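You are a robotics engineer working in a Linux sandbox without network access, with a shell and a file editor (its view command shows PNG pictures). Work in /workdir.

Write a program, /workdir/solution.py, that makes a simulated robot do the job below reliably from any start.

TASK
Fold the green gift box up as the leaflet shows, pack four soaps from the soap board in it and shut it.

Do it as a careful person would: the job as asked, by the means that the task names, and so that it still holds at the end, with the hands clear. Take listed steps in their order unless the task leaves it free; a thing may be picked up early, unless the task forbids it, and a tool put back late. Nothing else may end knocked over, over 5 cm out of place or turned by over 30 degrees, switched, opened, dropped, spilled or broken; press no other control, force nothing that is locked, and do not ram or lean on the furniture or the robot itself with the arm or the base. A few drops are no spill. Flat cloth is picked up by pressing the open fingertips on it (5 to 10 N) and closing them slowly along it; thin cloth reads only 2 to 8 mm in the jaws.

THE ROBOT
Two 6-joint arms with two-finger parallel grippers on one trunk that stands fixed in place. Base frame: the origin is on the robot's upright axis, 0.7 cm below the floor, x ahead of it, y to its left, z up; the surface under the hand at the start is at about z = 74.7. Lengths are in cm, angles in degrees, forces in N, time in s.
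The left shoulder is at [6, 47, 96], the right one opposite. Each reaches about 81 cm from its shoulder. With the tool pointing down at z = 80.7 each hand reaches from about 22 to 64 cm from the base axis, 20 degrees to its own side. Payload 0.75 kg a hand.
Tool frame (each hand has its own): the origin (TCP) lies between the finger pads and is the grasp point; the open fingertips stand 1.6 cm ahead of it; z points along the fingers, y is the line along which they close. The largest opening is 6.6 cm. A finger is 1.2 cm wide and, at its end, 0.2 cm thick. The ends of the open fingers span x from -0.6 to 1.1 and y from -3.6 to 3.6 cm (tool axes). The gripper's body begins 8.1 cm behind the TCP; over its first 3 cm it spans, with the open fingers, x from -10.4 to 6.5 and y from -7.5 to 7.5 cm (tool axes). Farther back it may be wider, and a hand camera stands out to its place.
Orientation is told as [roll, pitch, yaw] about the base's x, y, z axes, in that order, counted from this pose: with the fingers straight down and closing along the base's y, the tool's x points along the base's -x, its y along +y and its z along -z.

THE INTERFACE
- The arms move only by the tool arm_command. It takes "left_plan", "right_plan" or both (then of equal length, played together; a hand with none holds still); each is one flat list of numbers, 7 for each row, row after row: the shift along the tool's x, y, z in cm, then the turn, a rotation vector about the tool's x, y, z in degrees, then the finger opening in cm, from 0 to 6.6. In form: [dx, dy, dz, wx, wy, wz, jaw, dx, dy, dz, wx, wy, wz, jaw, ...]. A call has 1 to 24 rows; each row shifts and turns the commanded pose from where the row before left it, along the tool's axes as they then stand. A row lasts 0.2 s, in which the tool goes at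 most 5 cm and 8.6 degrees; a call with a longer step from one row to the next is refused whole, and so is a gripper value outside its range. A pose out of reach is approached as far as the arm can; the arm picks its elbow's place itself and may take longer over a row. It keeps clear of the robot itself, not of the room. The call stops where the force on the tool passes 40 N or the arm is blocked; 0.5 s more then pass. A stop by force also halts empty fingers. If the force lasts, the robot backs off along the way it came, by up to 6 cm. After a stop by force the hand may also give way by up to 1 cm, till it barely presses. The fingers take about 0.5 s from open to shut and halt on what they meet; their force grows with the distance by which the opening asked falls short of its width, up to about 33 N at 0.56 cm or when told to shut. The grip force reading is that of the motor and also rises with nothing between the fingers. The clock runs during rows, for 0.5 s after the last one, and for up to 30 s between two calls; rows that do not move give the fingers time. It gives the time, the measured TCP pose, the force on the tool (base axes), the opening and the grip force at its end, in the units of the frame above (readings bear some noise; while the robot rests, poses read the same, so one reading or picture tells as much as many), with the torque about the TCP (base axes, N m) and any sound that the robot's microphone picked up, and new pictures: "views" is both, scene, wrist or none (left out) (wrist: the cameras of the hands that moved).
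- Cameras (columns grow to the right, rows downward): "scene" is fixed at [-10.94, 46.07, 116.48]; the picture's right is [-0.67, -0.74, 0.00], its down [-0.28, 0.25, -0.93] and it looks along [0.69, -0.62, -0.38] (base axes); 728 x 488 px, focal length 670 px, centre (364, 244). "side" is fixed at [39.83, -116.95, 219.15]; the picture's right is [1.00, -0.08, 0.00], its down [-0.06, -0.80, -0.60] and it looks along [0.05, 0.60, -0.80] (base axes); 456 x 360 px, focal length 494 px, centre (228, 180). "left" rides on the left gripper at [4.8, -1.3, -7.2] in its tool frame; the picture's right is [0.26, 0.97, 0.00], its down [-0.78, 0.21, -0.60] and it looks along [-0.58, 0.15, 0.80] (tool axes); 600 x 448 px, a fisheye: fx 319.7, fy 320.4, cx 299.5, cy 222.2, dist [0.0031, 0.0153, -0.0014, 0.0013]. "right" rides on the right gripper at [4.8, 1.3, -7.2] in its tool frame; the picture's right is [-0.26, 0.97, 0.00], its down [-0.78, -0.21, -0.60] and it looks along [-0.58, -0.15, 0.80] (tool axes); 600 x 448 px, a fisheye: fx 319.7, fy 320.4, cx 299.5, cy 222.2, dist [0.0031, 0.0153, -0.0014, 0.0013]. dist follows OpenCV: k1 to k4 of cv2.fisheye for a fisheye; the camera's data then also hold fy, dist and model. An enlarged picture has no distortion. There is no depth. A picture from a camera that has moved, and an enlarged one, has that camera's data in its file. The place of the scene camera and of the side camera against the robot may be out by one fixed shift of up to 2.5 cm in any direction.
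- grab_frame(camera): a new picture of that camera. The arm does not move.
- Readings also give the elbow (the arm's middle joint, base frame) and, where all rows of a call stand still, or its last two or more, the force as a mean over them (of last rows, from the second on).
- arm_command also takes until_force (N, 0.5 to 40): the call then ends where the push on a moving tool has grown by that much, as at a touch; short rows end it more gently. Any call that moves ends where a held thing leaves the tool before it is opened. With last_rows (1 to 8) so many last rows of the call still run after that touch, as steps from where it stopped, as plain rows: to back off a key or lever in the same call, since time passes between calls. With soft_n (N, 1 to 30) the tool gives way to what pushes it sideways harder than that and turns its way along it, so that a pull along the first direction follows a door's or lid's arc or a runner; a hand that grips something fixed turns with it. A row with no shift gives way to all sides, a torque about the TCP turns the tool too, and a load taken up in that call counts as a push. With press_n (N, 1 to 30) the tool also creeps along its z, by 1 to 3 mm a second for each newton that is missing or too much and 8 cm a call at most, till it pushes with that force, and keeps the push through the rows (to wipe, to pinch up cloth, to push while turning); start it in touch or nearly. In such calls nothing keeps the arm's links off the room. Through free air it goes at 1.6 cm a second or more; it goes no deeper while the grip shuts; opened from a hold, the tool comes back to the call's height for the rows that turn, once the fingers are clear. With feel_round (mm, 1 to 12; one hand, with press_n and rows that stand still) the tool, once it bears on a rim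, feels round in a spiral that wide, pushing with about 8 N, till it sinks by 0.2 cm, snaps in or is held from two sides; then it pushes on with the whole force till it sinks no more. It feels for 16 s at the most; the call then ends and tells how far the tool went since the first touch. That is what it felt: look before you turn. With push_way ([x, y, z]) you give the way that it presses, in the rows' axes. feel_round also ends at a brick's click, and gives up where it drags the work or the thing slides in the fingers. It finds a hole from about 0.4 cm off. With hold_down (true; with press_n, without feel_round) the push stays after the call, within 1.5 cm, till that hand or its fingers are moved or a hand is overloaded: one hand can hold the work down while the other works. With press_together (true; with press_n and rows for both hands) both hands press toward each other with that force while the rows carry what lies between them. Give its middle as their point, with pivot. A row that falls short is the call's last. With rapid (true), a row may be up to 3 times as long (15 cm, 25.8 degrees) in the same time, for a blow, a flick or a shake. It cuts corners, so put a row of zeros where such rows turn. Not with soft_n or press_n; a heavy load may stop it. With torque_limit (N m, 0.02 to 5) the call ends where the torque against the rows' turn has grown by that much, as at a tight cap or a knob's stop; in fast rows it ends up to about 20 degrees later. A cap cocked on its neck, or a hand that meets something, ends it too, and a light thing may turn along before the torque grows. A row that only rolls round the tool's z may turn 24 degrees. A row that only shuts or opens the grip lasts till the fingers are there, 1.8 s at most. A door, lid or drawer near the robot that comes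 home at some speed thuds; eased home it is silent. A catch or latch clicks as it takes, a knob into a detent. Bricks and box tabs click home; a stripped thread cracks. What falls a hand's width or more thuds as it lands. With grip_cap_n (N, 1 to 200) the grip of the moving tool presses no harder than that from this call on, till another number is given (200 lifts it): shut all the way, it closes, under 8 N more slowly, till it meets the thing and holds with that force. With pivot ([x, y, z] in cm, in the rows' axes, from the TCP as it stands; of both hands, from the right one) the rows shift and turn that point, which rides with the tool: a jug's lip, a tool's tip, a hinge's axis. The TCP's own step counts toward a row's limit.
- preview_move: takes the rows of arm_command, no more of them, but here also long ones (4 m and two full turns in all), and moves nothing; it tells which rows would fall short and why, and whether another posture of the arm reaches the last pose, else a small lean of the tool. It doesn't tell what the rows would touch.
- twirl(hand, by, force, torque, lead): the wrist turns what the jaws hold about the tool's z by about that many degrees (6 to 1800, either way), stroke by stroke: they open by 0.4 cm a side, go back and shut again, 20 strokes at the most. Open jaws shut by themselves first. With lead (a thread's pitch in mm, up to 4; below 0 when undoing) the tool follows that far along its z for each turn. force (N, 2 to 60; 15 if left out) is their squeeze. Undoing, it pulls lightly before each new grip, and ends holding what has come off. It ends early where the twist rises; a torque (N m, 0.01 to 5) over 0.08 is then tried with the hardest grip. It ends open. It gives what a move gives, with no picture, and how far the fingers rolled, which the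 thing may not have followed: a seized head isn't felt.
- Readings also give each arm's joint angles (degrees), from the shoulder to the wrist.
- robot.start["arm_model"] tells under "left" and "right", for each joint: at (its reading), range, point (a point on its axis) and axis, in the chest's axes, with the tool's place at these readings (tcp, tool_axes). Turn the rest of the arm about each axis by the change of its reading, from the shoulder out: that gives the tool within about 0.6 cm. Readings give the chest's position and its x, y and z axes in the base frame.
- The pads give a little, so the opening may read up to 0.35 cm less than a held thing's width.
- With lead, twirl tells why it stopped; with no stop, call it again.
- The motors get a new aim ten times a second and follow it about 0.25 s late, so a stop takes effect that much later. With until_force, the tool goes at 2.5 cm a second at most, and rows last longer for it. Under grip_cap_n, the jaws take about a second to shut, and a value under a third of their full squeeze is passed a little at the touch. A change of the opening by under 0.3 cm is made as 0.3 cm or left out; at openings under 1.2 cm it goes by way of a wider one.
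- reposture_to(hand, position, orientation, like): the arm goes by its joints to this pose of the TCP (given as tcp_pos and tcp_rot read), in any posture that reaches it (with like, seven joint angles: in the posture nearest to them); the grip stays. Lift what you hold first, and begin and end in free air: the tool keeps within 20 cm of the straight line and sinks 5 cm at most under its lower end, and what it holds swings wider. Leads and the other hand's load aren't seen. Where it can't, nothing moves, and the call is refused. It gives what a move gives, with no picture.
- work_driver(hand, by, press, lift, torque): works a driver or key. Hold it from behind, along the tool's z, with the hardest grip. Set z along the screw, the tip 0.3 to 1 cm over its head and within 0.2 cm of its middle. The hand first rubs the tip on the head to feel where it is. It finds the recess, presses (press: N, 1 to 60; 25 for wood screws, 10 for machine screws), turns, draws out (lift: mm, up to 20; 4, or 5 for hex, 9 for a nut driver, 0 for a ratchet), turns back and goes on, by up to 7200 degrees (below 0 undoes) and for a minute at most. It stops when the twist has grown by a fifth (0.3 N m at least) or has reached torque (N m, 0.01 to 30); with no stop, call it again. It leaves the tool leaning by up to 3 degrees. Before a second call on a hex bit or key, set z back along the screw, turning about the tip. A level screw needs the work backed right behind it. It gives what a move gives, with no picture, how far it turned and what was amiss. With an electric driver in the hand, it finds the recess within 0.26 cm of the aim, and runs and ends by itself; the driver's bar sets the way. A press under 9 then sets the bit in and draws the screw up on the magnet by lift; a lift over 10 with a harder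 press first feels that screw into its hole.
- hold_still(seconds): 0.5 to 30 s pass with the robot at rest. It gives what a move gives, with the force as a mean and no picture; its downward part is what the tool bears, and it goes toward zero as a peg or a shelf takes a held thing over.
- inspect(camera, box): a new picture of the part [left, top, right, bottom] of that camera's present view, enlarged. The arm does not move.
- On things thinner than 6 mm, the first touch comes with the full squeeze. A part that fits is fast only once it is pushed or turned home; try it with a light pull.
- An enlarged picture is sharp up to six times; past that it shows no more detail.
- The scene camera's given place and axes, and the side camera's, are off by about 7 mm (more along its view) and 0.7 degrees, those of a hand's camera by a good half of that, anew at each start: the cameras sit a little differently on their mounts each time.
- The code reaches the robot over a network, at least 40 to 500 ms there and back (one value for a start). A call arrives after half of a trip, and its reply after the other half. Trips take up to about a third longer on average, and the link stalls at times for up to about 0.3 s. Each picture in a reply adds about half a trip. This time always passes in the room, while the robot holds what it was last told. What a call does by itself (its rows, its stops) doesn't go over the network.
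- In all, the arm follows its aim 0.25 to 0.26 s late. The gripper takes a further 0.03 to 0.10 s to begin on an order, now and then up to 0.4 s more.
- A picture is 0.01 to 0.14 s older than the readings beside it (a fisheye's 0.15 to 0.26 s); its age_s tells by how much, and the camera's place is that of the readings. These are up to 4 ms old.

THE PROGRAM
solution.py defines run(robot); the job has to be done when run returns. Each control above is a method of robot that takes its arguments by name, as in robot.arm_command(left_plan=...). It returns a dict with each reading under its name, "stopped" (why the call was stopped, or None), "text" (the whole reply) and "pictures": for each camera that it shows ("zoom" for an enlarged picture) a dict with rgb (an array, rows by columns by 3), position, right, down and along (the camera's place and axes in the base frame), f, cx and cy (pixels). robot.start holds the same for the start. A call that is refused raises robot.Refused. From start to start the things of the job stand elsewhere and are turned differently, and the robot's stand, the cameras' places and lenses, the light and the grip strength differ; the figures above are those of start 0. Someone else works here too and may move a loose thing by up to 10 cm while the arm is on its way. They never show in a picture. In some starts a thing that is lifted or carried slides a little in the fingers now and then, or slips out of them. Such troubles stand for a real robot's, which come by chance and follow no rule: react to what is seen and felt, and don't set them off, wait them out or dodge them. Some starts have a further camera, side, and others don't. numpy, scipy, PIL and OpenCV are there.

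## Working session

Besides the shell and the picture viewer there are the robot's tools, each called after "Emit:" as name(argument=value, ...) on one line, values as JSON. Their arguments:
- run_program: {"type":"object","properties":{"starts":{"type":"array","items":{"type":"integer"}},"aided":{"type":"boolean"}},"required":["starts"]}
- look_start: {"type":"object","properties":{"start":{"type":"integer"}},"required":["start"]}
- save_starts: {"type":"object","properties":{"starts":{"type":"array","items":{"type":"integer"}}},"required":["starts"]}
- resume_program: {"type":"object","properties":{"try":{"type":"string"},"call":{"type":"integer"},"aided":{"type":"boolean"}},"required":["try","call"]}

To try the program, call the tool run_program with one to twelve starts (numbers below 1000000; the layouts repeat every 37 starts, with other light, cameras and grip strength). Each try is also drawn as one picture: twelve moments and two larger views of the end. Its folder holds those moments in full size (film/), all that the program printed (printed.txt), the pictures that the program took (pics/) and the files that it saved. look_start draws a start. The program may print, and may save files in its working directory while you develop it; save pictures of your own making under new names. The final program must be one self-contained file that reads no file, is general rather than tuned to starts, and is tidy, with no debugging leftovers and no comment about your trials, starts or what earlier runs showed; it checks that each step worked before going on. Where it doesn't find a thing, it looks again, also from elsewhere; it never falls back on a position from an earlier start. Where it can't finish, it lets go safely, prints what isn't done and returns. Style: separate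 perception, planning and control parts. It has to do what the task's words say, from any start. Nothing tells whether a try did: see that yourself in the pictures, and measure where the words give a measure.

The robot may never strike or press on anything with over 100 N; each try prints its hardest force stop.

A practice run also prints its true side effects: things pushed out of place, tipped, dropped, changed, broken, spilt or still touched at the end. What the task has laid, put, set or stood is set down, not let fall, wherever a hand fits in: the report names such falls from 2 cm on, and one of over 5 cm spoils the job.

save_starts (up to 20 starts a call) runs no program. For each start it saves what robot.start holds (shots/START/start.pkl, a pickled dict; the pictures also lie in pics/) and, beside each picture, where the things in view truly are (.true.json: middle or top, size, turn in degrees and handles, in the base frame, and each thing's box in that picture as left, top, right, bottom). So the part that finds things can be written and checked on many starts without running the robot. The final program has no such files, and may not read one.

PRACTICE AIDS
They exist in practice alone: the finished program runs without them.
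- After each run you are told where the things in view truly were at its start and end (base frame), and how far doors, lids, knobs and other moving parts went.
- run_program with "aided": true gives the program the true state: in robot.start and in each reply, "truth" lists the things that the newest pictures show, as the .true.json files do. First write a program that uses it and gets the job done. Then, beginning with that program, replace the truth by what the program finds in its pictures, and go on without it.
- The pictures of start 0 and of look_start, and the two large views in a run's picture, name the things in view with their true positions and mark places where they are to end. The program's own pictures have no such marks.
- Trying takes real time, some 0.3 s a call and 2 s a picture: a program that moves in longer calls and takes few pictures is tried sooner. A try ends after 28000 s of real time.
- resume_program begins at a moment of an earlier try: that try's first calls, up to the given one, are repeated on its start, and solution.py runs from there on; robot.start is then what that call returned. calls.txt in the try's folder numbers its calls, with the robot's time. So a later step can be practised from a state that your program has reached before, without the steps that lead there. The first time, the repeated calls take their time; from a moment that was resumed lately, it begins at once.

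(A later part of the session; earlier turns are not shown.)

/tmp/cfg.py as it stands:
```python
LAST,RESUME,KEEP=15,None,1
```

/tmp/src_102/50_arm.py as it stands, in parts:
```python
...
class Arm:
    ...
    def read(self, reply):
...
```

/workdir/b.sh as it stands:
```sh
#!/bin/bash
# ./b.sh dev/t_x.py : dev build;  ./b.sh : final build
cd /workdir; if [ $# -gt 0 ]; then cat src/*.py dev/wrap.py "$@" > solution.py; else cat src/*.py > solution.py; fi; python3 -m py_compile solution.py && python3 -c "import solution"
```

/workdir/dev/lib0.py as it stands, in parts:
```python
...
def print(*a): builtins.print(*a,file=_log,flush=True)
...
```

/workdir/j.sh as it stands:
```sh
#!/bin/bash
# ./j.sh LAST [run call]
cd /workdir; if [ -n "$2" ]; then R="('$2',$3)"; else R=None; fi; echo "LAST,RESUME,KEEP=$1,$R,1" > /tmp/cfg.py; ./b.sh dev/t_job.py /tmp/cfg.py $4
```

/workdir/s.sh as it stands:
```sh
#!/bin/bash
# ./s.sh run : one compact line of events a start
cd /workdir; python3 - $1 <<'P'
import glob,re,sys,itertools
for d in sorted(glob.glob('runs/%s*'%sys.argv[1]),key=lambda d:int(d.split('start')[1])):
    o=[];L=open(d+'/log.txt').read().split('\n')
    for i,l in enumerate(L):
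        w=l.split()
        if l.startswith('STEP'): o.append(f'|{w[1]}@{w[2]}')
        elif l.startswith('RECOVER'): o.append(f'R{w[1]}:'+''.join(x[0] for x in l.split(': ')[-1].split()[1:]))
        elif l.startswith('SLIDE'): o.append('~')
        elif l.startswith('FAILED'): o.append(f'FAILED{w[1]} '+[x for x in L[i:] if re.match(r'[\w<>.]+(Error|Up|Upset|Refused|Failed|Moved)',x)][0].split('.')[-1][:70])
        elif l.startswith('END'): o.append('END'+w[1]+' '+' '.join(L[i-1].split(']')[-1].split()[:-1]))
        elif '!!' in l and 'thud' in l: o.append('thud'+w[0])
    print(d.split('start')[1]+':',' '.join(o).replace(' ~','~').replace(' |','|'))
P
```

View /workdir/pics/m.png

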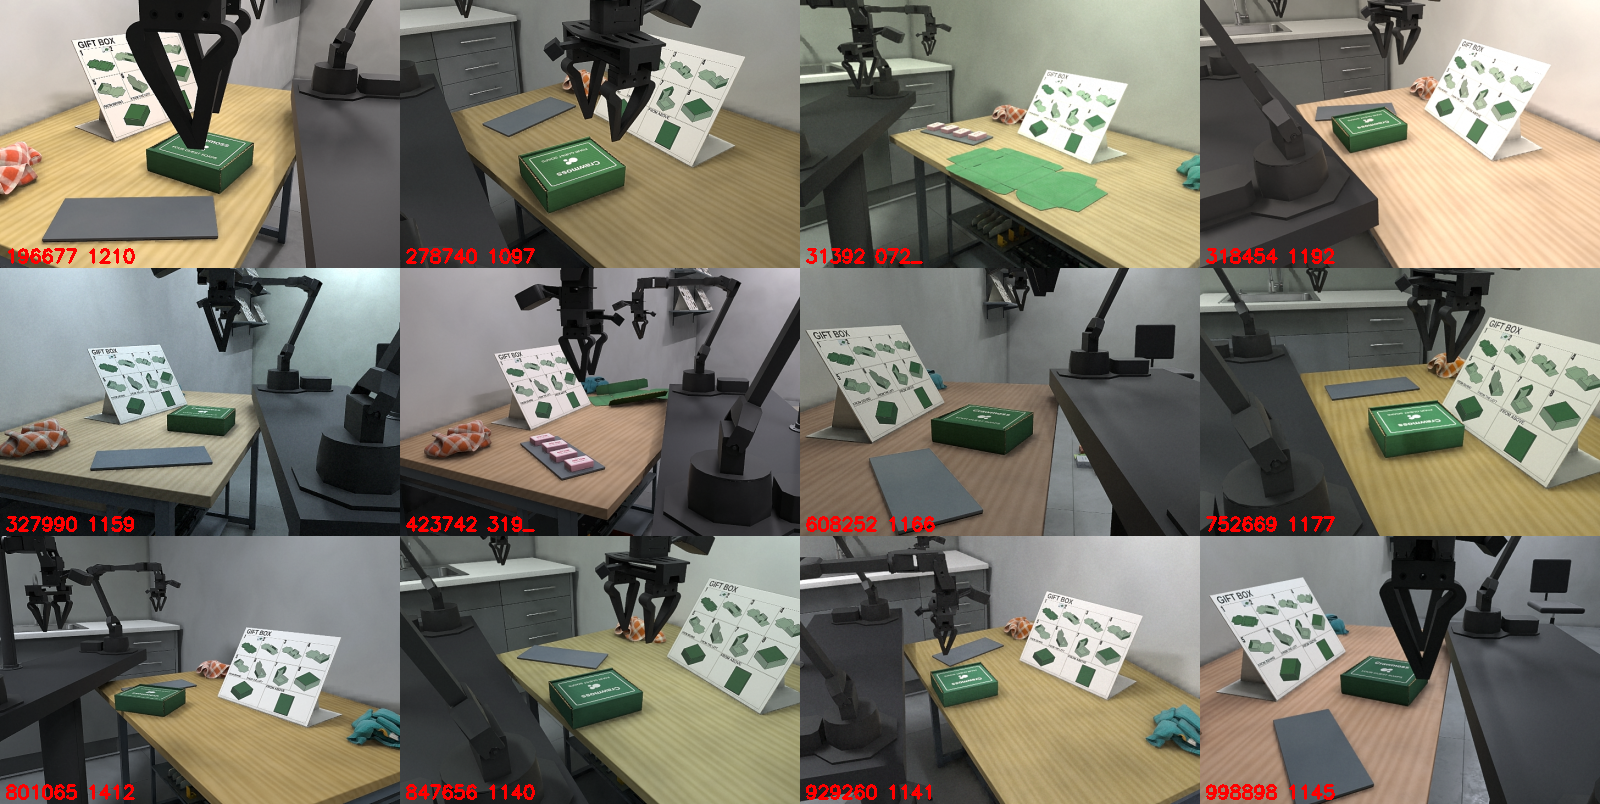

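```bash
cd /workdir && sed -n '215,245p' runs/104_start423742/calls.txt | tr '\n' ';'; echo; python3 - <<'P'
import glob,cv2,numpy as np
fs=sorted(glob.glob('/workdir/runs/104_start423742/pics/*.png'),key=lambda f:int(f.split('/')[-1].split('_')[0]))
fs=[f for f in fs if 213<int(f.split('/')[-1].split('_')[0])<262][:16];ims=[]
for f in fs:
    im=cv2.resize(cv2.imread(f),(400,290),interpolation=cv2.INTER_AREA);cv2.putText(im,f.split('/')[-1][:-4],(5,282),0,.6,(0,0,255),2);ims.append(im)
while len(ims)%4: ims.append(0*ims[0])
cv2.imwrite('/workdir/pics/m.png',np.vstack([np.hstack(ims[i:i+4]) for i in range(0,len(ims),4)]))
P
```

```text
215 454.1 s grab_frame;216 454.4 s grab_frame;217 454.8 s grab_frame;218 459.6 s arm_command;219 459.8 s grab_frame;220 460.2 s grab_frame;221 460.5 s grab_frame;222 463.1 s arm_command;223 464.7 s arm_command;224 466.6 s arm_command;225 468.7 s arm_command;226 469.9 s arm_command;227 473.8 s arm_command;228 476.2 s arm_command;229 481.8 s arm_command;230 483.0 s arm_command;231 488.6 s arm_command;232 489.7 s arm_command;233 490.0 s grab_frame;234 495.6 s arm_command;235 501.2 s arm_command;236 502.7 s arm_command;237 502.9 s grab_frame;238 508.6 s arm_command;239 511.4 s arm_command;240 517.0 s arm_command;241 521.4 s arm_command;242 521.6 s grab_frame;243 527.3 s arm_command;244 532.6 s arm_command;245 535.4 s arm_command;
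```

View /workdir/pics/m.png

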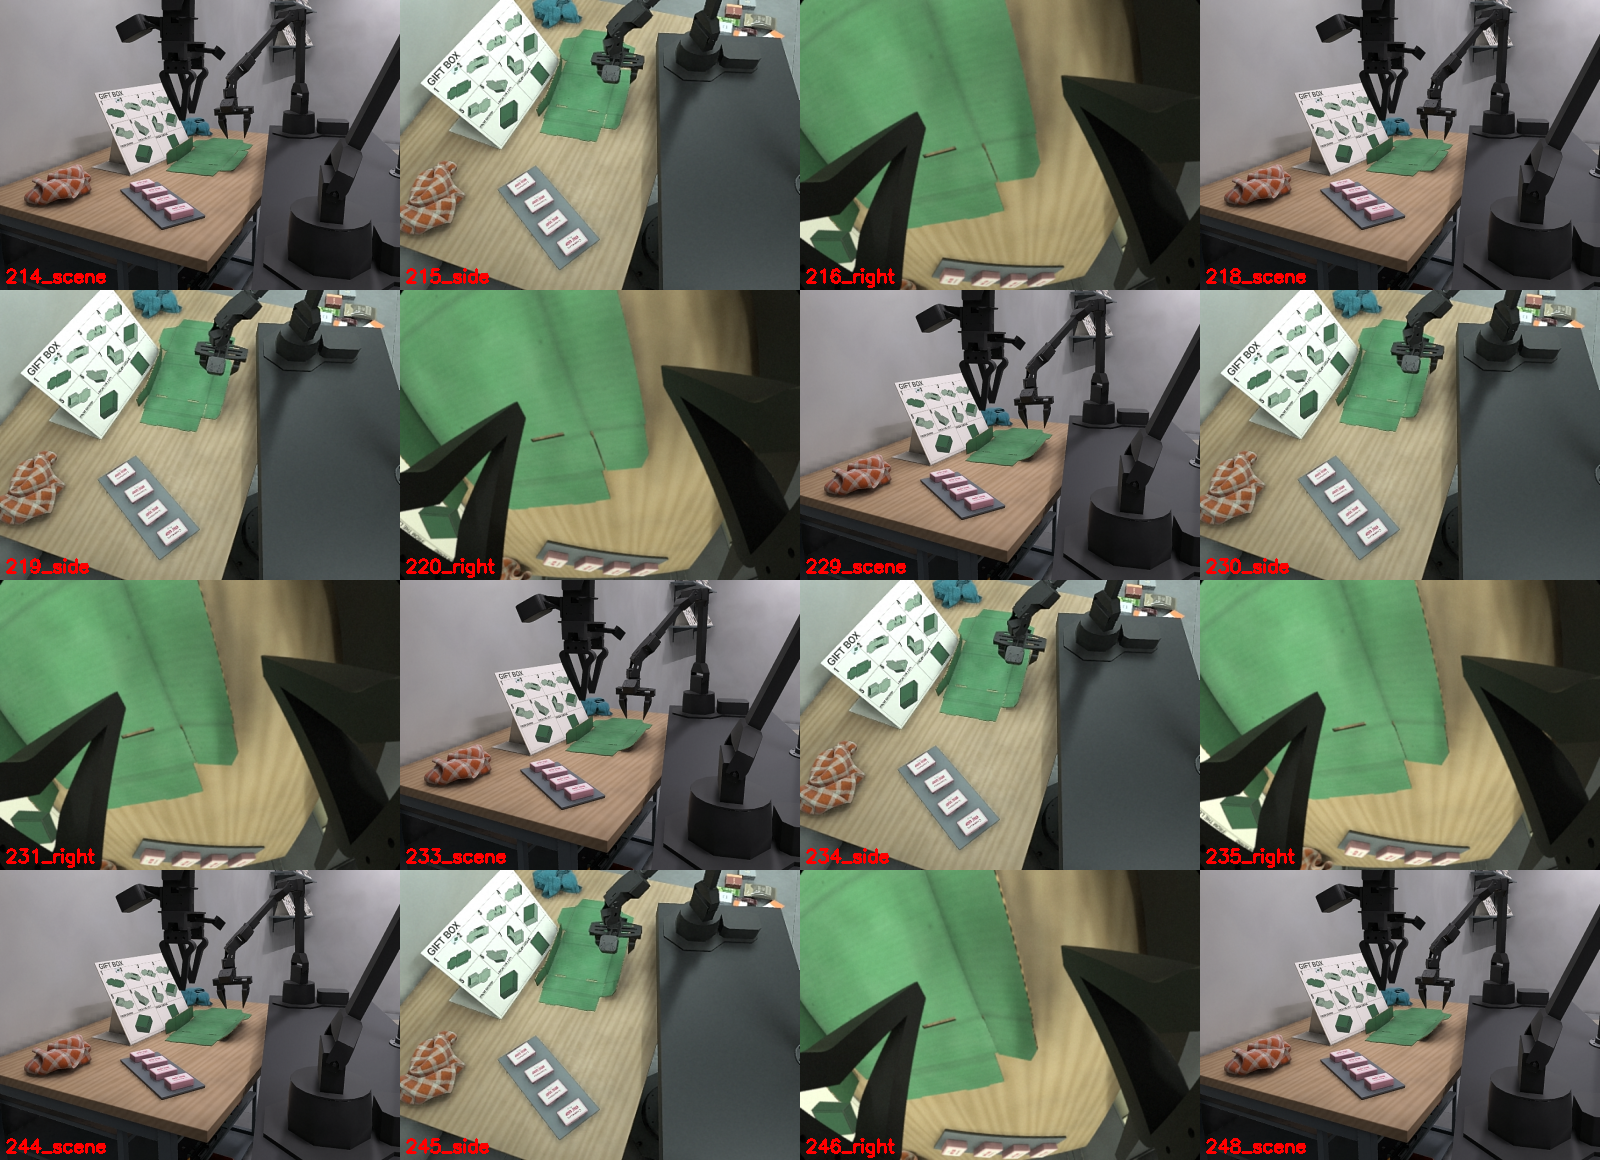

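```bash
cd /workdir && python3 - <<'P'
import glob,cv2,numpy as np
fs=sorted(glob.glob('/workdir/runs/104_start423742/pics/*.png'),key=lambda f:int(f.split('/')[-1].split('_')[0]))
fs=[f for f in fs if 247<int(f.split('/')[-1].split('_')[0])][:9];ims=[]
for f in fs:
    im=cv2.resize(cv2.imread(f),(460,330),interpolation=cv2.INTER_AREA);cv2.putText(im,f.split('/')[-1][:-4],(5,322),0,.6,(0,0,255),2);ims.append(im)
cv2.imwrite('/workdir/pics/m.png',np.vstack([np.hstack(ims[i:i+3]) for i in range(0,len(ims),3)]))
P
ls runs/104_start423742/pics | grep png | sort -n | tr '\n' ' ' | sed 's/.png//g; s/_scene/S/g; s/_side/s/g; s/_right/r/g; s/_left/l/g'; echo; grep -n grab runs/104_start423742/calls.txt | cut -d: -f1 | tr '\n' ' '; cat runs/104_start423742/pics/248_scene.json | head -c 600
```

```text
000l 000r 000S 000s 005l 007l 010l 012l 015l 016S 017s 021r 023r 026r 028r 031r 032S 033s 035S 036s 040l 044l 046l 049l 052l 054l 057l 061l 064l 066l 073r 076r 078r 082r 084r 087r 089r 092r 095r 098r 102S 103s 106S 107s 108r 119S 120s 121r 123S 124s 125r 135S 136s 137r 139S 140s 141r 151S 152s 153r 155S 156s 157r 168S 169s 170r 172S 173s 174r 184S 185s 186r 188S 189s 190r 198S 199s 200r 202S 203s 204r 214S 215s 216r 218S 219s 220r 229S 230s 231r 233S 234s 235r 244S 245s 246r 248S 249s 250r 263l 267l 273r 280r 283r 286r 288S 289s 293r 297r 299r 301S 302s 306l 310r 312r 315r 319S 320s 
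4 6 8 10 12 13 14 17 19 21 23 25 26 27 29 30 33 36 38 40 42 44 46 49 51 53 58 60 62 65 67 69 71 73 76 78 81 82 84 85 86 96 97 98 100 101 102 111 112 113 115 116 117 126 127 128 130 131 132 142 143 144 146 147 148 157 158 159 161 162 163 170 171 172 174 175 176 185 186 187 189 190 191 200 201 202 204 205 206 215 216 217 219 220 221 233 237 242 248 251 254 256 257 260 264 266 268 269 272 276 278 281 284 285 {"position": [14.13, 102.9, 116.09], "right": [-0.9794, -0.2021, 0.0], "down": [-0.0487, 0.2361, -0.9705], "along": [0.1961, -0.9505, -0.2411], "f": 670.4, "cx": 364.0, "cy": 244.0, "age_s": 0.088}
```

View /workdir/pics/m.png

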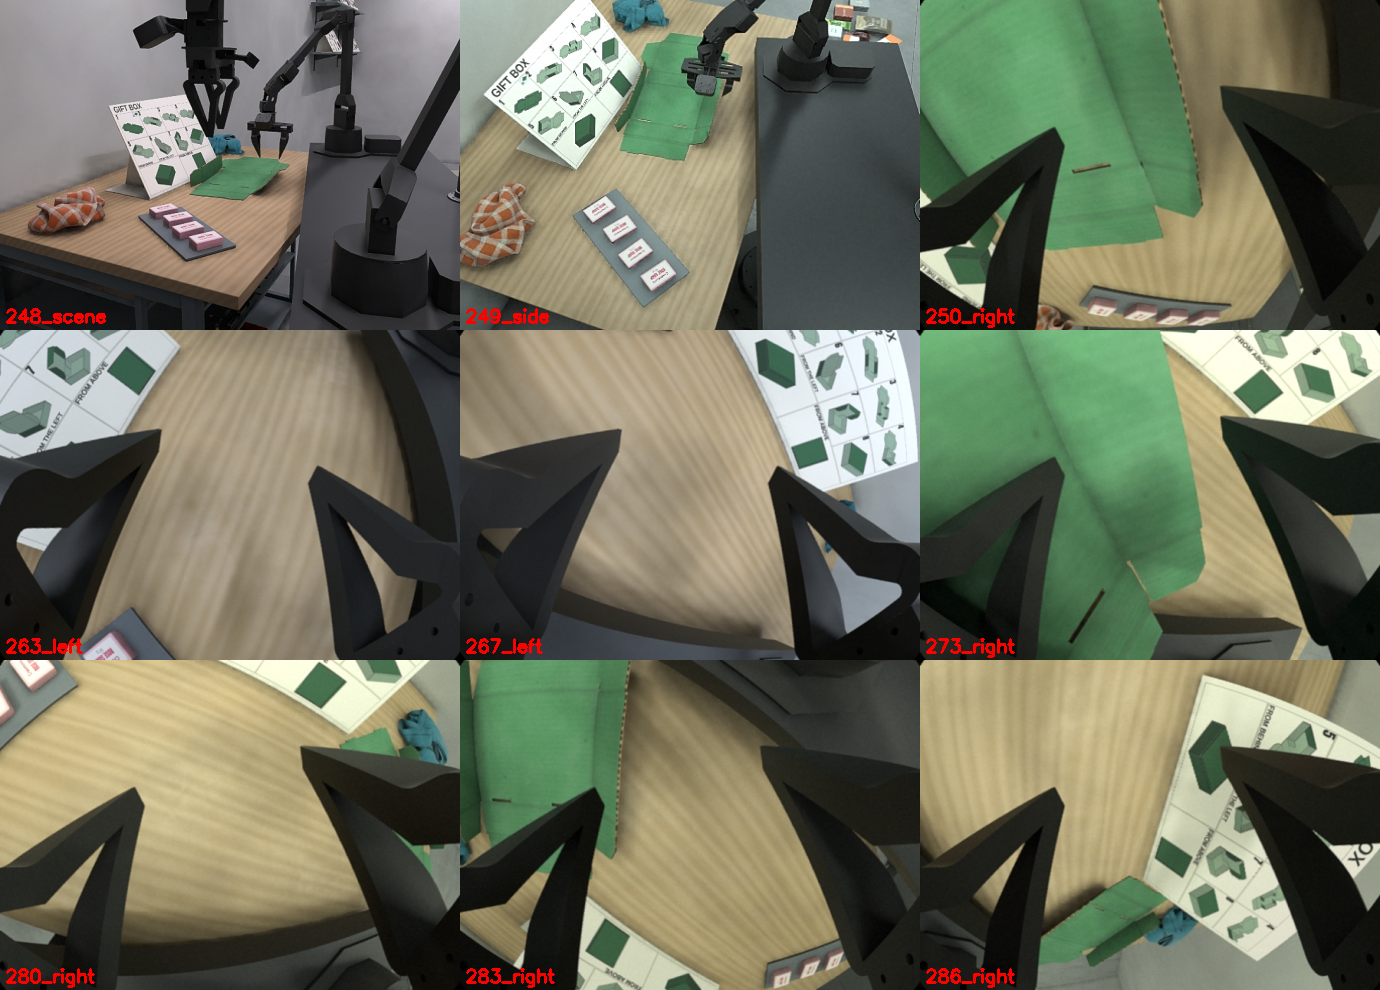

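```bash
cd /workdir && python3 - <<'P'
import glob,re
n=0
for d in sorted(glob.glob('runs/*/log.txt')):
    if int(d[5:8])<87: continue
    L=open(d).read().split('\n');cur=''
    for i,l in enumerate(L):
        if l.startswith('BEGIN'): cur=l;k=i;n+=' lift ' in l
        if l.startswith('RECOVER') and 'stopped' in l and ' lift ' in cur:
            print(d[5:-8],cur[:140]); print('\n'.join(x[:170] for x in L[i-3:i+3] if not x.startswith('RECOVER')))
print(n)
P
./j.sh 2
```

```text
087_start30 BEGIN 223 right lift {'name': ('side', -1), 'top': 172, 'flip': 1, 'lean': 0, 'along': 0}
  231 r at [-12.5  -0.1   0. ] e [-0.4 -0.1  0.1] F [-1  1 15] gap 5.78 /5.2 11.4 B=[ 42.5 -20.7  12.4]
232   !! ['stopped in row 7 (right hand): the force on the tool passed its limit at 40 N (the readings are from after the stop); the commanded pose is now the measured on
  232 r at [-12.1  -0.1   1.7] e [0. 0. 0.] F [6 2 5] gap 5.17 /4.8 0.1 s-=11 B=[ 42.6 -20.6  12.3]
  233 r at [-12.2  -0.2   3.1] e [-0.2 -0.1 -0.3] F [ 6  3 -5] gap 6.61 /6.6 0.1 B=[ 42.7 -20.6  12.3]
  234 r at [-8.2  0.  10.7] e [-0.2  0.1 -0.3] F [ 1  1 -3] gap 6.61 /6.6 0.0 
090_start49 BEGIN 210 right lift {'name': ('side', -1), 'top': 172, 'flip': 1, 'lean': 0, 'along': 0}
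  218 r at [-10.3  -0.1   1.7] e [ 0.1 -0.1 -0.1] F [-11  -2  15] gap 4.37 /3.9 6.5 s-=80 B=[ 45.4 -29.5   1. ]
219   !! ['stopped in row 2 (right hand): the force on the tool passed its limit at 40 N (the readings are from after the stop); the commanded pose is now the measured on
  219 r at [-10.5  -0.1   1.9] e [0. 0. 0.] F [1 0 4] gap 4.69 /5.3 1.9 s-=66 e++=-6 B=[ 45.9 -29.5   0.8]
  220 r at [-10.6  -0.2   3.3] e [-0.1 -0.1 -0.5] F [ 7  2 -5] gap 6.37 /6.6 0.0 s-=37 B=[ 46.  -29.5   0.6]
  221 r at [-5.7 -0.2 10.5] e [-0.1 -0.1 -0.3] F [-8 -3  0] gap 6.37 /6.6 0.2 
090_start63 BEGIN 251 right lift {'name': ('side', -1), 'top': 172, 'flip': 1, 'lean': 0, 'along': 0}
  258 r at [-6.  -0.1  1.6] e [ 0.1 -0.1  0.2] F [-6 -5 22] gap 3.63 /3.7 0.2 s-=134 B=[ 38.1 -34.2 -28.9]
259   !! ['stopped in row 7 (right hand): the force on the tool passed its limit at 40 N (the readings are from after the stop); the commanded pose is now the measured on
  259 r at [-6.1  0.1  1.5] e [0. 0. 0.] F [ 1  0 10] gap 1.73 /0.8 5.5 s-=145 e-+=-18 e--=-18 B=[ 38.5 -34.2 -28.4]
  260 r at [-6.1 -0.   3. ] e [-0.1 -0.1 -0.5] F [ 3  4 -4] gap 6.57 /6.6 0.3 s-=98 e-+=-4 e--=-5 B=[ 38.9 -34.7 -27.4]
  261 r at [-1.   0.1 10. ] e [ 0.1 -0.1 -0.4] F [ 0  0 -4] gap 6.57 /6.6 0.1 s-=84 e++=-25 B=[ 39.  -34.7 -27.3]
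093_start64 BEGIN 212 right lift {'name': ('side', -1), 'top': 172, 'flip': 1, 'lean': 0, 'along': 0}
  220 r at [-10.7  -0.2   1.8] e [-0.2 -0.1 -0.1] F [-12  -3  16] gap 4.14 /4.1 1.7 s-=85
221   !! ['stopped in row 2 (right hand): the force on the tool passed its limit at 40 N (the readings are from after the stop); the commanded pose is now the measured on
  221 r at [-11.   -0.1   2.2] e [0. 0. 0.] F [-4 -1  8] gap 5.36 /5.5 0.1 s-=66 B=[ 44.4 -24.2   5.8]
  222 r at [-11.2  -0.3   3.5] e [-0.2 -0.1 -0.6] F [ 8  4 -5] gap 6.49 /6.6 0.1 s-=42 B=[ 45.1 -24.2   5.3]
  223 r at [-6.1 -0.2 10.7] e [ 0.  -0.1 -0.5] F [-11  -4   1] gap 6.49 /6.6 0.0 
095_start80 BEGIN 625 right lift {'name': ('wing', 1), 'top': 176, 'flip': -1, 'lean': -12, 'along': 0}
  631 r at [  9.1 -22.9   1.1] e [-0.9 -0.   0.8] F [2 1 3] gap 6.57 /6.6 0.3 B=[ 35.7 -15.9  -1.8]
632   !! ['stopped in row 8 (right hand): the force on the tool passed its limit at 40 N (the readings are from after the stop); the commanded pose is now the measured on
  632 r at [  6.5 -23.4   1.7] e [0. 0. 0.] F [ 1 -2  2] gap 4.14 /1.9 2.6 w+=47 B=[ 34.1 -15.3  -8.9]
  633 r at [  6.2 -23.3   3.1] e [-0.3  0.1 -0.3] F [ 3  2 -5] gap 6.61 /6.6 0.0 w+=43 B=[ 34.  -15.2  -9. ]
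  634 r at [  2.6 -21.7  10.9] e [-0.1 -0.  -0.1] F [ 5  4 -3] gap 6.61 /6.6 0.1 
096_start87 BEGIN 270 right lift {'name': ('side', -1), 'top': 172, 'flip': -1, 'lean': 0, 'along': 0}
  277 r at [-6.  -0.   1.5] e [ 0.1 -0.   0.2] F [-6 -2 19] gap 3.53 /3.7 0.1 s-=135 e-+=-1 e--=-1 B=[ 39.2 -27.   11.5]
278   !! ['stopped in row 7 (right hand): the force on the tool passed its limit at 40 N (the readings are from after the stop); the commanded pose is now the measured on
  278 r at [-5.7  0.1  1.6] e [0. 0. 0.] F [4 2 4] gap 1.58 /0.8 4.2 s-=144 e-+=-20 e--=-20 B=[ 39.9 -26.8  11.1]
  279 r at [-5.7  0.1  3. ] e [-0.  -0.  -0.6] F [ 8  2 -5] gap 6.6 /6.6 0.0 s-=86 e-+=-6 e--=-6 B=[ 41.6 -26.5  10.1]
  280 r at [-0.7  0.1 10. ] e [-0.  -0.  -0.5] F [-12  -2   1] gap 6.6 /6.6 0.0 s-=82
102_start108 BEGIN 166 right lift {'name': ('side', -1), 'top': 172, 'flip': 1, 'lean': 0, 'along': 0}
  175 r at [-11.3  -0.1   2.3] e [-0.1 -0.1  0.2] F [-15  -6  27] gap 5.57 /4.8 7.2 s-=50 B=[ 43.2 -24.2  -5.6]
176   !! ['stopped in row 2 (right hand): the force on the tool passed its limit at 40 N (the readings are from after the stop); the commanded pose is now the measured on
  176 r at [-11.5  -0.2   2.4] e [0. 0. 0.] F [ 0 -1  8] gap 5.41 /6.2 0.1 s-=16 s+=86 B=[ 43.8 -24.4  -5.9]
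  177 r at [-11.4  -0.3   3.9] e [ 0.  -0.1 -0.4] F [ 7  4 -4] gap 6.4 /6.6 0.0 B=[ 43.8 -24.4  -6. ]
  178 r at [-6.5 -0.3 10.8] e [ 0.1 -0.2 -0.4] F [-2 -2 -2] gap 6.4 /6.6 0.0 
102_start108 BEGIN 202 right lift {'name': ('side', -1), 'top': 172, 'flip': 1, 'lean': 0, 'along': 0}
  207 r at [-12.3   0.2   0.9] e [-0.   0.2 -0. ] F [2 1 2] gap 6.4 /6.6 0.1 
208   !! ['stopped in row 3 (right hand): the force on the tool passed its limit at 40 N (the readings are from after the stop); the commanded pose is now the measured on
  208 r at [-12.4   0.1   0.2] e [0. 0. 0.] F [ 0 -1  6] gap 6.4 /6.6 0.1 B=[ 43.8 -24.3  -5.9]
  209 r at [-12.5  -0.    0.6] e [-0.1 -0.2 -0.1] F [ 2  2 -5] gap 6.4 /6.6 0.0 B=[ 43.8 -24.4  -6. ]
  210 r at [-12.6   0.    9.6] e [-0.2 -0.1 -0.2] F [-1 -1 -5] gap 6.4 /6.6 0.1 
102_start124 BEGIN 690 right lift {'name': ('wing', -1), 'top': 176, 'flip': -1, 'lean': -12, 'along': 0}
  695 r at [-11.3 -23.    0.9] e [-0.  -0.1 -0.1] F [ 2 -1  3] gap 6.59 /6.6 0.1 
696   !! ['stopped in row 5 (right hand): the force on the tool passed its limit at 46 N (the readings are from after the stop); the commanded pose is now the measured on
  696 r at [-11.4 -23.    0.2] e [0. 0. 0.] F [1 1 4] gap 6.56 /6.6 0.0 
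  697 r at [-11.4 -23.    1. ] e [-0.  -0.   0.2] F [ 4  0 -5] gap 6.59 /6.6 0.2 
  698 r at [-11.8 -24.7   9.9] e [-0.1 -0.2  0.3] F [-1  1 -6] gap 6.59 /6.6 0.1 
1846
```

Emit:
run_program(starts=[423742], aided=true)

```text
start 423742: the program ran to its end; ended at 616 s after 283 calls; force stops 1, the hardest at 41 N; side effects: none; picture: runs/105_start423742/film.png
truly, at the start (base frame, cm): green gift box middle [32.1, -19.0, 74.5], turned 174.0 degrees; soap middle [49.8, 6.4, 76.2], turned 40.0 degrees; green gift box inside top [32.1, -19.2, 74.7], turned 174.0 degrees; soap middle [39.4, 17.5, 76.2], turned 41.0 degrees; soap middle [45.2, 12.5, 76.2], turned 44.0 degrees; soap middle [55.6, 1.4, 76.2], turned 45.0 degrees; soap board middle [47.5, 9.4, 74.8], turned 43.0 degrees; green gift box inner wall middle [34.0, -2.1, 74.5], turned to -0.0 degrees (shut 90.0, open 0.0); green gift box wall top middle [33.7, -5.1, 74.5], turned to -0.0 degrees (shut 90.0, open 0.0); green gift box back wall middle [30.9, -29.9, 74.5], turned to -0.0 degrees (shut 90.0, open 0.0); green gift box left side middle [44.4, -20.4, 74.5], turned to 0.0 degrees (shut 90.0, open 0.0); green gift box front wall middle [33.3, -8.1, 74.5], turned to -0.0 degrees (shut 90.0, open 0.0); green gift box left back ear middle [43.2, -31.1, 74.5], turned to 0.0 degrees (shut 90.0, open 0.0); green gift box left front ear middle [45.6, -9.7, 74.5], turned to -0.0 degrees (shut 90.0, open 0.0); green gift box right side middle [19.8, -17.6, 74.5], turned to 0.0 degrees (shut 90.0, open 0.0); green gift box right back ear middle [18.6, -28.3, 74.5], turned to 0.0 degrees (shut 90.0, open 0.0)
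truly, at the end (base frame, cm): green gift box middle [44.5, -39.3, 74.5], turned 168.0 degrees; soap middle [49.8, 6.4, 76.2], turned 40.0 degrees; green gift box inside top [44.4, -39.5, 74.7], turned 168.0 degrees; soap middle [39.4, 17.5, 76.2], turned 41.0 degrees; soap middle [45.2, 12.5, 76.2], turned 44.0 degrees; soap middle [55.6, 1.4, 76.2], turned 45.0 degrees; green gift box right back ear middle [31.5, -47.1, 77.4], turned to -36.2 degrees (shut 90.0, open 0.0); green gift box right side middle [35.2, -37.4, 77.3], turned to 94.1 degrees (shut 90.0, open 0.0); green gift box right lid wing middle [29.1, -58.3, 74.5], turned to 0.2 degrees (shut 90.0, open 0.0); green gift box back wall middle [42.3, -50.0, 74.5], turned to -0.0 degrees (shut 90.0, open 0.0); green gift box right front ear middle [35.6, -27.1, 77.4], turned to -36.0 degrees (shut 90.0, open 0.0); green gift box lid middle [40.2, -60.2, 74.5], turned to 0.0 degrees (shut 90.0, open 0.0); green gift box left back ear middle [52.1, -51.8, 77.3], turned to -3.4 degrees (shut 90.0, open 0.0); green gift box left side middle [54.1, -41.3, 77.3], turned to 87.4 degrees (shut 90.0, open 0.0); green gift box front wall middle [46.7, -28.6, 74.5], turned to 0.1 degrees (shut 90.0, open 0.0); green gift box lid flap middle [38.2, -70.0, 74.5], turned to 0.0 degrees (shut 90.0, open 0.0)
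truly, parts that move: green gift box inner wall turns from 90 (shut) to 0 (open) degrees: -0 at the start, -0 to -0 on the way, -0 at the end; green gift box wall top turns from 90 (shut) to 0 (open) degrees: -0 at the start, -0 to -0 on the way, 0 at the end; green gift box back wall turns from 90 (shut) to 0 (open) degrees: -0 at the start, -0 to 0.2 on the way, -0 at the end; green gift box left side turns from 90 (shut) to 0 (open) degrees: 0 at the start, 0 to 148.8 on the way, 87.4 at the end; green gift box front wall turns from 90 (shut) to 0 (open) degrees: -0 at the start, -0 to 0.1 on the way, 0.1 at the end; green gift box left back ear turns from 90 (shut) to 0 (open) degrees: 0 at the start, -29.9 to 0 on the way, -3.4 at the end; green gift box left front ear turns from 90 (shut) to 0 (open) degrees: -0 at the start, -29.5 to -0 on the way, -13.1 at the end; green gift box right side turns from 90 (shut) to 0 (open) degrees: 0 at the start, 0 to 161.1 on the way, 94.1 at the end
```

```bash
cd /workdir; ./s.sh 105; awk '/BEGIN.*side., -1/{f=1} f' runs/105_start423742/log.txt | cut -c1-150 | grep -v PREPARE | head -100
```

```text
423742: |0@0|1@81~ R253:aws END282 s-=94(94) e--=-25(-36) e-+=-36(-36) e+-=3(-3)
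BEGIN 169 right lift {'name': ('side', -1), 'top': 172, 'flip': 1, 'lean': 0, 'along': 0}
  170 r at [-12.2   0.2   8.2] e [0.2 0.2 0.3] F [ 6  3 -2] gap 6.42 /6.6 0.0 
LOOK 173 [ 42.3 -38.3  -6.1] [-0. -0. -0.] e+-=3(-12) 0s
  174 r at [-12.3   0.2   1. ] e [0.  0.2 0.2] F [0 0 4] gap 6.42 /6.6 0.0 
  175 r at [-12.4   0.1  -0. ] e [-0.   0.1  0. ] F [ 4  0 21] gap 6.48 /6.6 2.0 
  176 r at [-12.4  -0.    0. ] e [-0.3 -0.   0. ] F [-2  0 14] gap 5.83 /5.3 7.3 B=[ 41.9 -38.5  -6.1]
  177 r at [-11.    0.    1.8] e [ 0.2  0.  -0.3] F [-11   0  16] gap 4.59 /4.8 0.0 s-=4 B=[ 42.1 -38.5  -6.3]
  178 r at [-11.4  -0.    2.2] e [-0.1  0.  -0. ] F [ 6  2 17] gap 5.89 /6.2 0.0 
  179 r at [-11.6  -0.    2.4] e [-0.1  0.   0. ] F [2 1 3] gap 6.45 /6.6 0.0 
  180 r at [-12.4   0.1   0.6] e [-0.1  0.1  0.1] F [ 3 -1  2] gap 6.54 /6.6 0.0 B=[ 42.2 -38.5  -6.5]
  181 r at [-12.3   0.    8.5] e [0.1 0.  0.1] F [ 0 -1 -4] gap 6.6 /6.6 0.0 
LOOK 184 [ 42.3 -38.3  -6. ] [-0.  -0.  -0.1] s-=4(4) e+-=3(-12) 1s
BEGIN 184 right lift {'name': ('side', -1), 'top': 172, 'flip': 1, 'lean': 0, 'along': 0}
  185 r at [-12.2   0.1   8.1] e [0.1 0.1 0.2] F [ 4  2 -4] gap 6.6 /6.6 0.0 
LOOK 188 [ 42.3 -38.3  -6. ] [-0.  -0.  -0.1] e+-=3(-12) 0s
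  189 r at [-12.3   0.2   1. ] e [0.1 0.2 0.1] F [1 0 4] gap 6.6 /6.6 0.0 
  190 r at [-12.5   0.1  -0. ] e [-0.1  0.1  0. ] F [ 4  2 26] gap 6.6 /6.6 0.1 
  191 r at [-12.3   0.    0. ] e [-0.3  0.   0.1] F [-1  2 17] gap 5.8 /5.3 7.9 B=[ 42.  -38.5  -6.2]
  192 r at [-11.1   0.    2.1] e [0. 0. 0.] F [-15  -1  28] gap 5.42 /4.8 7.9 s-=51 B=[ 42.4 -38.6  -6.3]
  193 r at [-11.2   0.1   2.3] e [0.1 0.1 0. ] F [ 6  2 20] gap 5.86 /6.2 0.1 s-=21
  194 r at [-11.4   0.    2.5] e [0.  0.  0.1] F [6 2 4] gap 6.42 /6.6 0.0 
  195 r at [-12.4   0.1   0.6] e [-0.   0.1  0.1] F [ 2 -1  4] gap 6.48 /6.6 0.2 
  196 r at [-12.2   0.1   8.3] e [ 0.1  0.1 -0.1] F [ 2  1 -4] gap 6.54 /6.6 0.1 
LOOK 199 [ 42.5 -38.4  -5.9] [-0.   0.  -0.2] s-=21(21) e+-=3(-12) 1s
BEGIN 199 right lift {'name': ('side', -1), 'top': 172, 'flip': 1, 'lean': 0, 'along': 0}
  200 r at [-12.2   0.1   8.1] e [0.  0.1 0.1] F [ 6  2 -2] gap 6.54 /6.6 0.1 
LOOK 203 [ 42.5 -38.4  -5.9] [-0.  -0.  -0.1] e+-=3(-12) 0s
  204 r at [-12.2   0.1   0.9] e [-0.   0.1 -0. ] F [1 0 3] gap 6.54 /6.6 0.1 
  205 r at [-12.3   0.1   0.1] e [-0.1  0.1  0. ] F [ 2  1 15] gap 6.6 /6.6 1.5 
  206 r at [-12.2  -0.1   0.1] e [-0.4 -0.1  0.1] F [-1  2 20] gap 5.49 /5.1 8.7 s-=22 B=[ 42.  -38.7  -6. ]
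  207 r at [-10.7   0.    1.9] e [0.1 0.  0. ] F [-14  -2  21] gap 4.87 /4.3 7.6 s-=68 e+-=-4 B=[ 42.7 -38.8  -6.5]
  208 r at [-10.9  -0.    2.1] e [ 0.1 -0.   0. ] F [ 7  4 15] gap 5.52 /5.7 0.1 s-=32 s+=87 e+-=-2 B=[ 43.  -38.9  -7.4]
  209 r at [-11.2   0.    2.5] e [0.  0.  0.1] F [5 2 3] gap 6.48 /6.6 0.0 B=[ 43.  -39.   -7.4]
  210 r at [-12.2   0.    0.6] e [-0.   0.   0.1] F [3 2 4] gap 6.54 /6.6 0.0 
  211 r at [-12.1   0.1   8.6] e [0.1 0.1 0.2] F [ 0  0 -6] gap 6.6 /6.6 0.1 e+-=-4 B=[ 42.9 -38.9  -7.4]
LOOK 214 [ 43.1 -38.7  -7. ] [-0.  -0.  -0.1] s-=31(32) e+-=3(-4) 2s
BEGIN 214 right lift {'name': ('side', -1), 'top': 172, 'flip': 1, 'lean': 0, 'along': 0}
  215 r at [-12.2   0.1   8.2] e [0.1 0.1 0.1] F [ 5  2 -2] gap 6.6 /6.6 0.0 
LOOK 218 [ 43.1 -38.7  -6.9] [-0.  -0.  -0.1] e+-=3(-4) 0s
  219 r at [-11.7   0.    1. ] e [0.1 0.  0. ] F [-4 -1  3] gap 6.6 /6.6 0.0 
  220 r at [-11.7   0.    0.1] e [0.2 0.  0. ] F [ 6  1 16] gap 6.6 /6.6 0.1 
  221 r at [-11.6  -0.    0.1] e [-0.2 -0.   0.1] F [ 0  1 15] gap 5.67 /5.1 8.4 B=[ 42.6 -38.9  -7.1]
  222 r at [-10.1   0.    1.6] e [ 0.2  0.  -0.1] F [-7  0 14] gap 3.81 /3.8 1.0 s-=96 e+-=-8 B=[ 42.7 -39.   -7.3]
  223 r at [-10.4   0.    2. ] e [-0. -0.  0.] F [ 2  2 13] gap 4.96 /5.2 0.0 s-=81
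  224 r at [-10.9   0.    2.5] e [0.  0.  0.1] F [6 3 2] gap 6.48 /6.6 0.0 s-=46 B=[ 42.8 -39.   -7.4]
  225 r at [-11.9  -0.    0.7] e [-0.1 -0.   0.1] F [4 2 0] gap 6.57 /6.6 0.0 
  226 r at [-11.6  -0.    8.4] e [ 0.2 -0.   0. ] F [ 2  0 -4] gap 6.6 /6.6 0.1 
LOOK 229 [ 42.9 -38.7  -7. ] [-0.   0.  -0.1] s-=46(46) e+-=3(-8) 1s
BEGIN 229 right lift {'name': ('side', -1), 'top': 172, 'flip': 1, 'lean': 0, 'along': 0}
  230 r at [-11.4  -0.1   8.2] e [ 0.1 -0.1  0. ] F [ 5  2 -2] gap 6.6 /6.6 0.1 e+-=-7
LOOK 233 [ 42.9 -38.7  -7. ] [-0.   0.  -0.1] e+-=3(-7) 0s
  234 r at [-11.    0.1   1. ] e [-0.   0.1 -0. ] F [-3 -2  3] gap 6.6 /6.6 0.0 
  235 r at [-10.9   0.1   0.2] e [0.1 0.1 0.1] F [ 5  2 17] gap 6.6 /6.6 0.0 
  236 r at [-8.7  0.1  1.2] e [-0.1  0.1  0.2] F [-7  0 22] gap 2.88 /2.6 0.1 s-=115 e+-=-8 B=[ 42.7 -39.   -7.3]
237   !! ['stopped in row 5 (right hand): the held thing left the tool; the commanded pose is now the measured one']
  238 r at [-8.3  0.   0.7] e [-0.3  0.   0.3] F [-6  0 19] gap 1.08 /1.0 6.7 s-=137 e--=-3 e-+=-3
  238 r at [-8.3  0.   0.7] e [-0.3  0.   0.3] F [-6  0 19] gap 1.08 /1.0 6.7 
  240 r at [-10.    0.1   2.6] e [0.1 0.1 0.2] F [8 2 2] gap 6.48 /6.6 0.0 s-=81 e--=-1 e+-=-5 e-+=-1 B=[ 42.9 -39.1  -7.4]
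  241 r at [-10.9   0.1   0.7] e [0.  0.1 0.1] F [5 3 1] gap 6.54 /6.6 0.1 B=[ 42.9 -39.1  -7.6]
  242 r at [-10.8   0.    8.5] e [0.1 0.  0.1] F [ 0  0 -6] gap 6.54 /6.6 0.0 
LOOK 245 [ 43.1 -38.9  -7.1] [ 0.  -0.  -0.1] s-=80(81) e--=0(-1) e-+=-1(-1) e+-=3(-5) 3s
BEGIN 245 right lift {'name': ('side', -1), 'top': 172, 'flip': 1, 'lean': 0, 'along': 0}
  246 r at [-8.5 -0.1  8.2] e [ 0.1 -0.1 -0. ] F [-4 -3  3] gap 6.54 /6.6 0.0 
LOOK 249 [ 43.1 -38.9  -7.1] [-0.  -0.  -0.1] e+-=3(-5) 0s
  250 r at [-8.2  0.   1.2] e [-0.1  0.   0.1] F [-4 -1  3] gap 6.54 /6.6 0.0 
  251 r at [-8.2  0.   0.2] e [-0.1  0.   0. ] F [ 4  2 15] gap 6.57 /6.6 0.3 B=[ 42.9 -39.1  -7.7]
  252 r at [-6.2  0.1  1.5] e [-0.1  0.1  0.1] F [-6  1 20] gap 3.53 /3.7 0.1 s-=134 e+-=-7 B=[ 42.8 -39.1  -7.5]
253   !! ['stopped in row 7 (right hand): the force on the tool passed its limit at 41 N (the readings are from after the stop); the commanded pose is
  253 r at [-6.2  0.1  1.7] e [0. 0. 0.] F [ 1  0 11] gap 1.12 /0.8 7.2 s-=144 e--=-16 e+-=-1 e-+=-16 B=[ 43.3 -39.1  -7.9]
RECOVER 253 <run_path>.Upset: the arm was stopped
  254 r at [-6.5  0.   3.2] e [-0.2 -0.1 -0.5] F [ 3  1 -4] gap 6.6 /6.6 0.0 s-=84 e--=-2 e+-=-4 e-+=-2 B=[ 43.9 -39.3 -10.3]
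  255 r at [-1.1  0.1 10.2] e [ 0.1 -0.1 -0.3] F [-9 -2  1] gap 6.6 /6.6 0.1 s-=83
  256 r at [-12.6  -8.9  29.9] e [-0.2 -0.2  0.3] F [5 1 2] gap 6.6 /6.6 0.0 
  257 r at [-8.8  2.3 24.7] e [ 0.   0.1 -0.1] F [0 0 2] gap 6.6 /6.6 0.1 
  258 r at [-13.2  15.4  23. ] e [-0.1  0.2 -0.1] F [0 0 2] gap 6.6 /6.6 0.0 
  260 r at [ 9.4  8.1 18.7] e [ 0.  -0.  -0.4] F [-8 -6 -3] gap 6.6 /6.6 0.1 
  262 r at [ 5.1 -2.8 18.4] e [-0.   0.1 -0.4] F [10  1 -1] gap 6.6 /6.6 0.0 
  263 r at [ 3.7 -8.  21.8] e [-0.   0.  -0.2] F [ 9 -2  0] gap 6.6 /6.6 0.0 B=[ 43.9 -39.3 -10.5]
  265 r at [-12.5  -8.6  29.8] e [-0.2  0.1  0.2] F [6 0 2] gap 6.6 /6.6 0.2 B=[ 43.9 -39.3 -10.3]
LOOK 267 [ 44.  -39.   -9.8] [-0. -0. -0.] s-=82(83) e--=-4(-2) e-+=-2(-2) e+-=3(-4) 8s
BEGIN 267 right lift {'name': ('side', -1), 'top': 172, 'flip': 1, 'lean': 0, 'along': 3}
  268 r at [-8.4  3.1  8.2] e [0.  0.1 0. ] F [1 0 4] gap 6.6 /6.6 0.0 
LOOK 271 [ 44.  -39.   -9.8] [-0.1 -0.  -0. ] e+-=3(-4) 0s
  272 r at [-8.   3.1  1.1] e [0.1 0.1 0.1] F [0 1 3] gap 6.6 /6.6 0.1 
  273 r at [-8.2  3.   0.2] e [-0.1 -0.   0.1] F [ 0  1 18] gap 6.57 /6.6 0.1 
  274 r at [-6.1  3.   1.5] e [-0.  -0.   0.1] F [-5 -1 20] gap 3.38 /3.7 0.0 s-=135 e+-=-5 B=[ 43.8 -39.3 -10.2]
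  275 r at [-5.5  3.2  1.5] e [-0.4  0.2  1.1] F [-11  -1  31] gap 1.4 /0.8 11.7 s-=147 e--=-22 e+-=0 e-+=-22 B=[ 44.5 -39.3 -11.3]
  277 r at [-7.   3.2  2.6] e [0.2 0.2 0.2] F [9 2 4] gap 6.48 /6.6 0.1 s-=94 e--=-36 e-+=-36 B=[ 44.6 -39.3 -11.3]
  278 r at [-8.   3.1  0.7] e [0.1 0.1 0.1] F [6 5 3] gap 6.57 /6.6 0.0 e+-=-1
  279 r at [-8.3  2.9  8.3] e [-0.2 -0.1 -0. ] F [ 0  0 -5] gap 6.57 /6.6 0.0 e+-=-3 B=[ 44.5 -39.3 -11.5]
LOOK 282 [ 44.6 -39.  -11.1] [-0.   0.  -0.2] s-=94(94) e--=-25(-36) e-+=-36(-36) e+-=3(-3) 5s
END 282 real 699
  283 r at [-13.4  -9.6  29.9] e [-0.2  0.1  0.2] F [ 1  1 -4] gap 6.57 /6.6 0.0 
```

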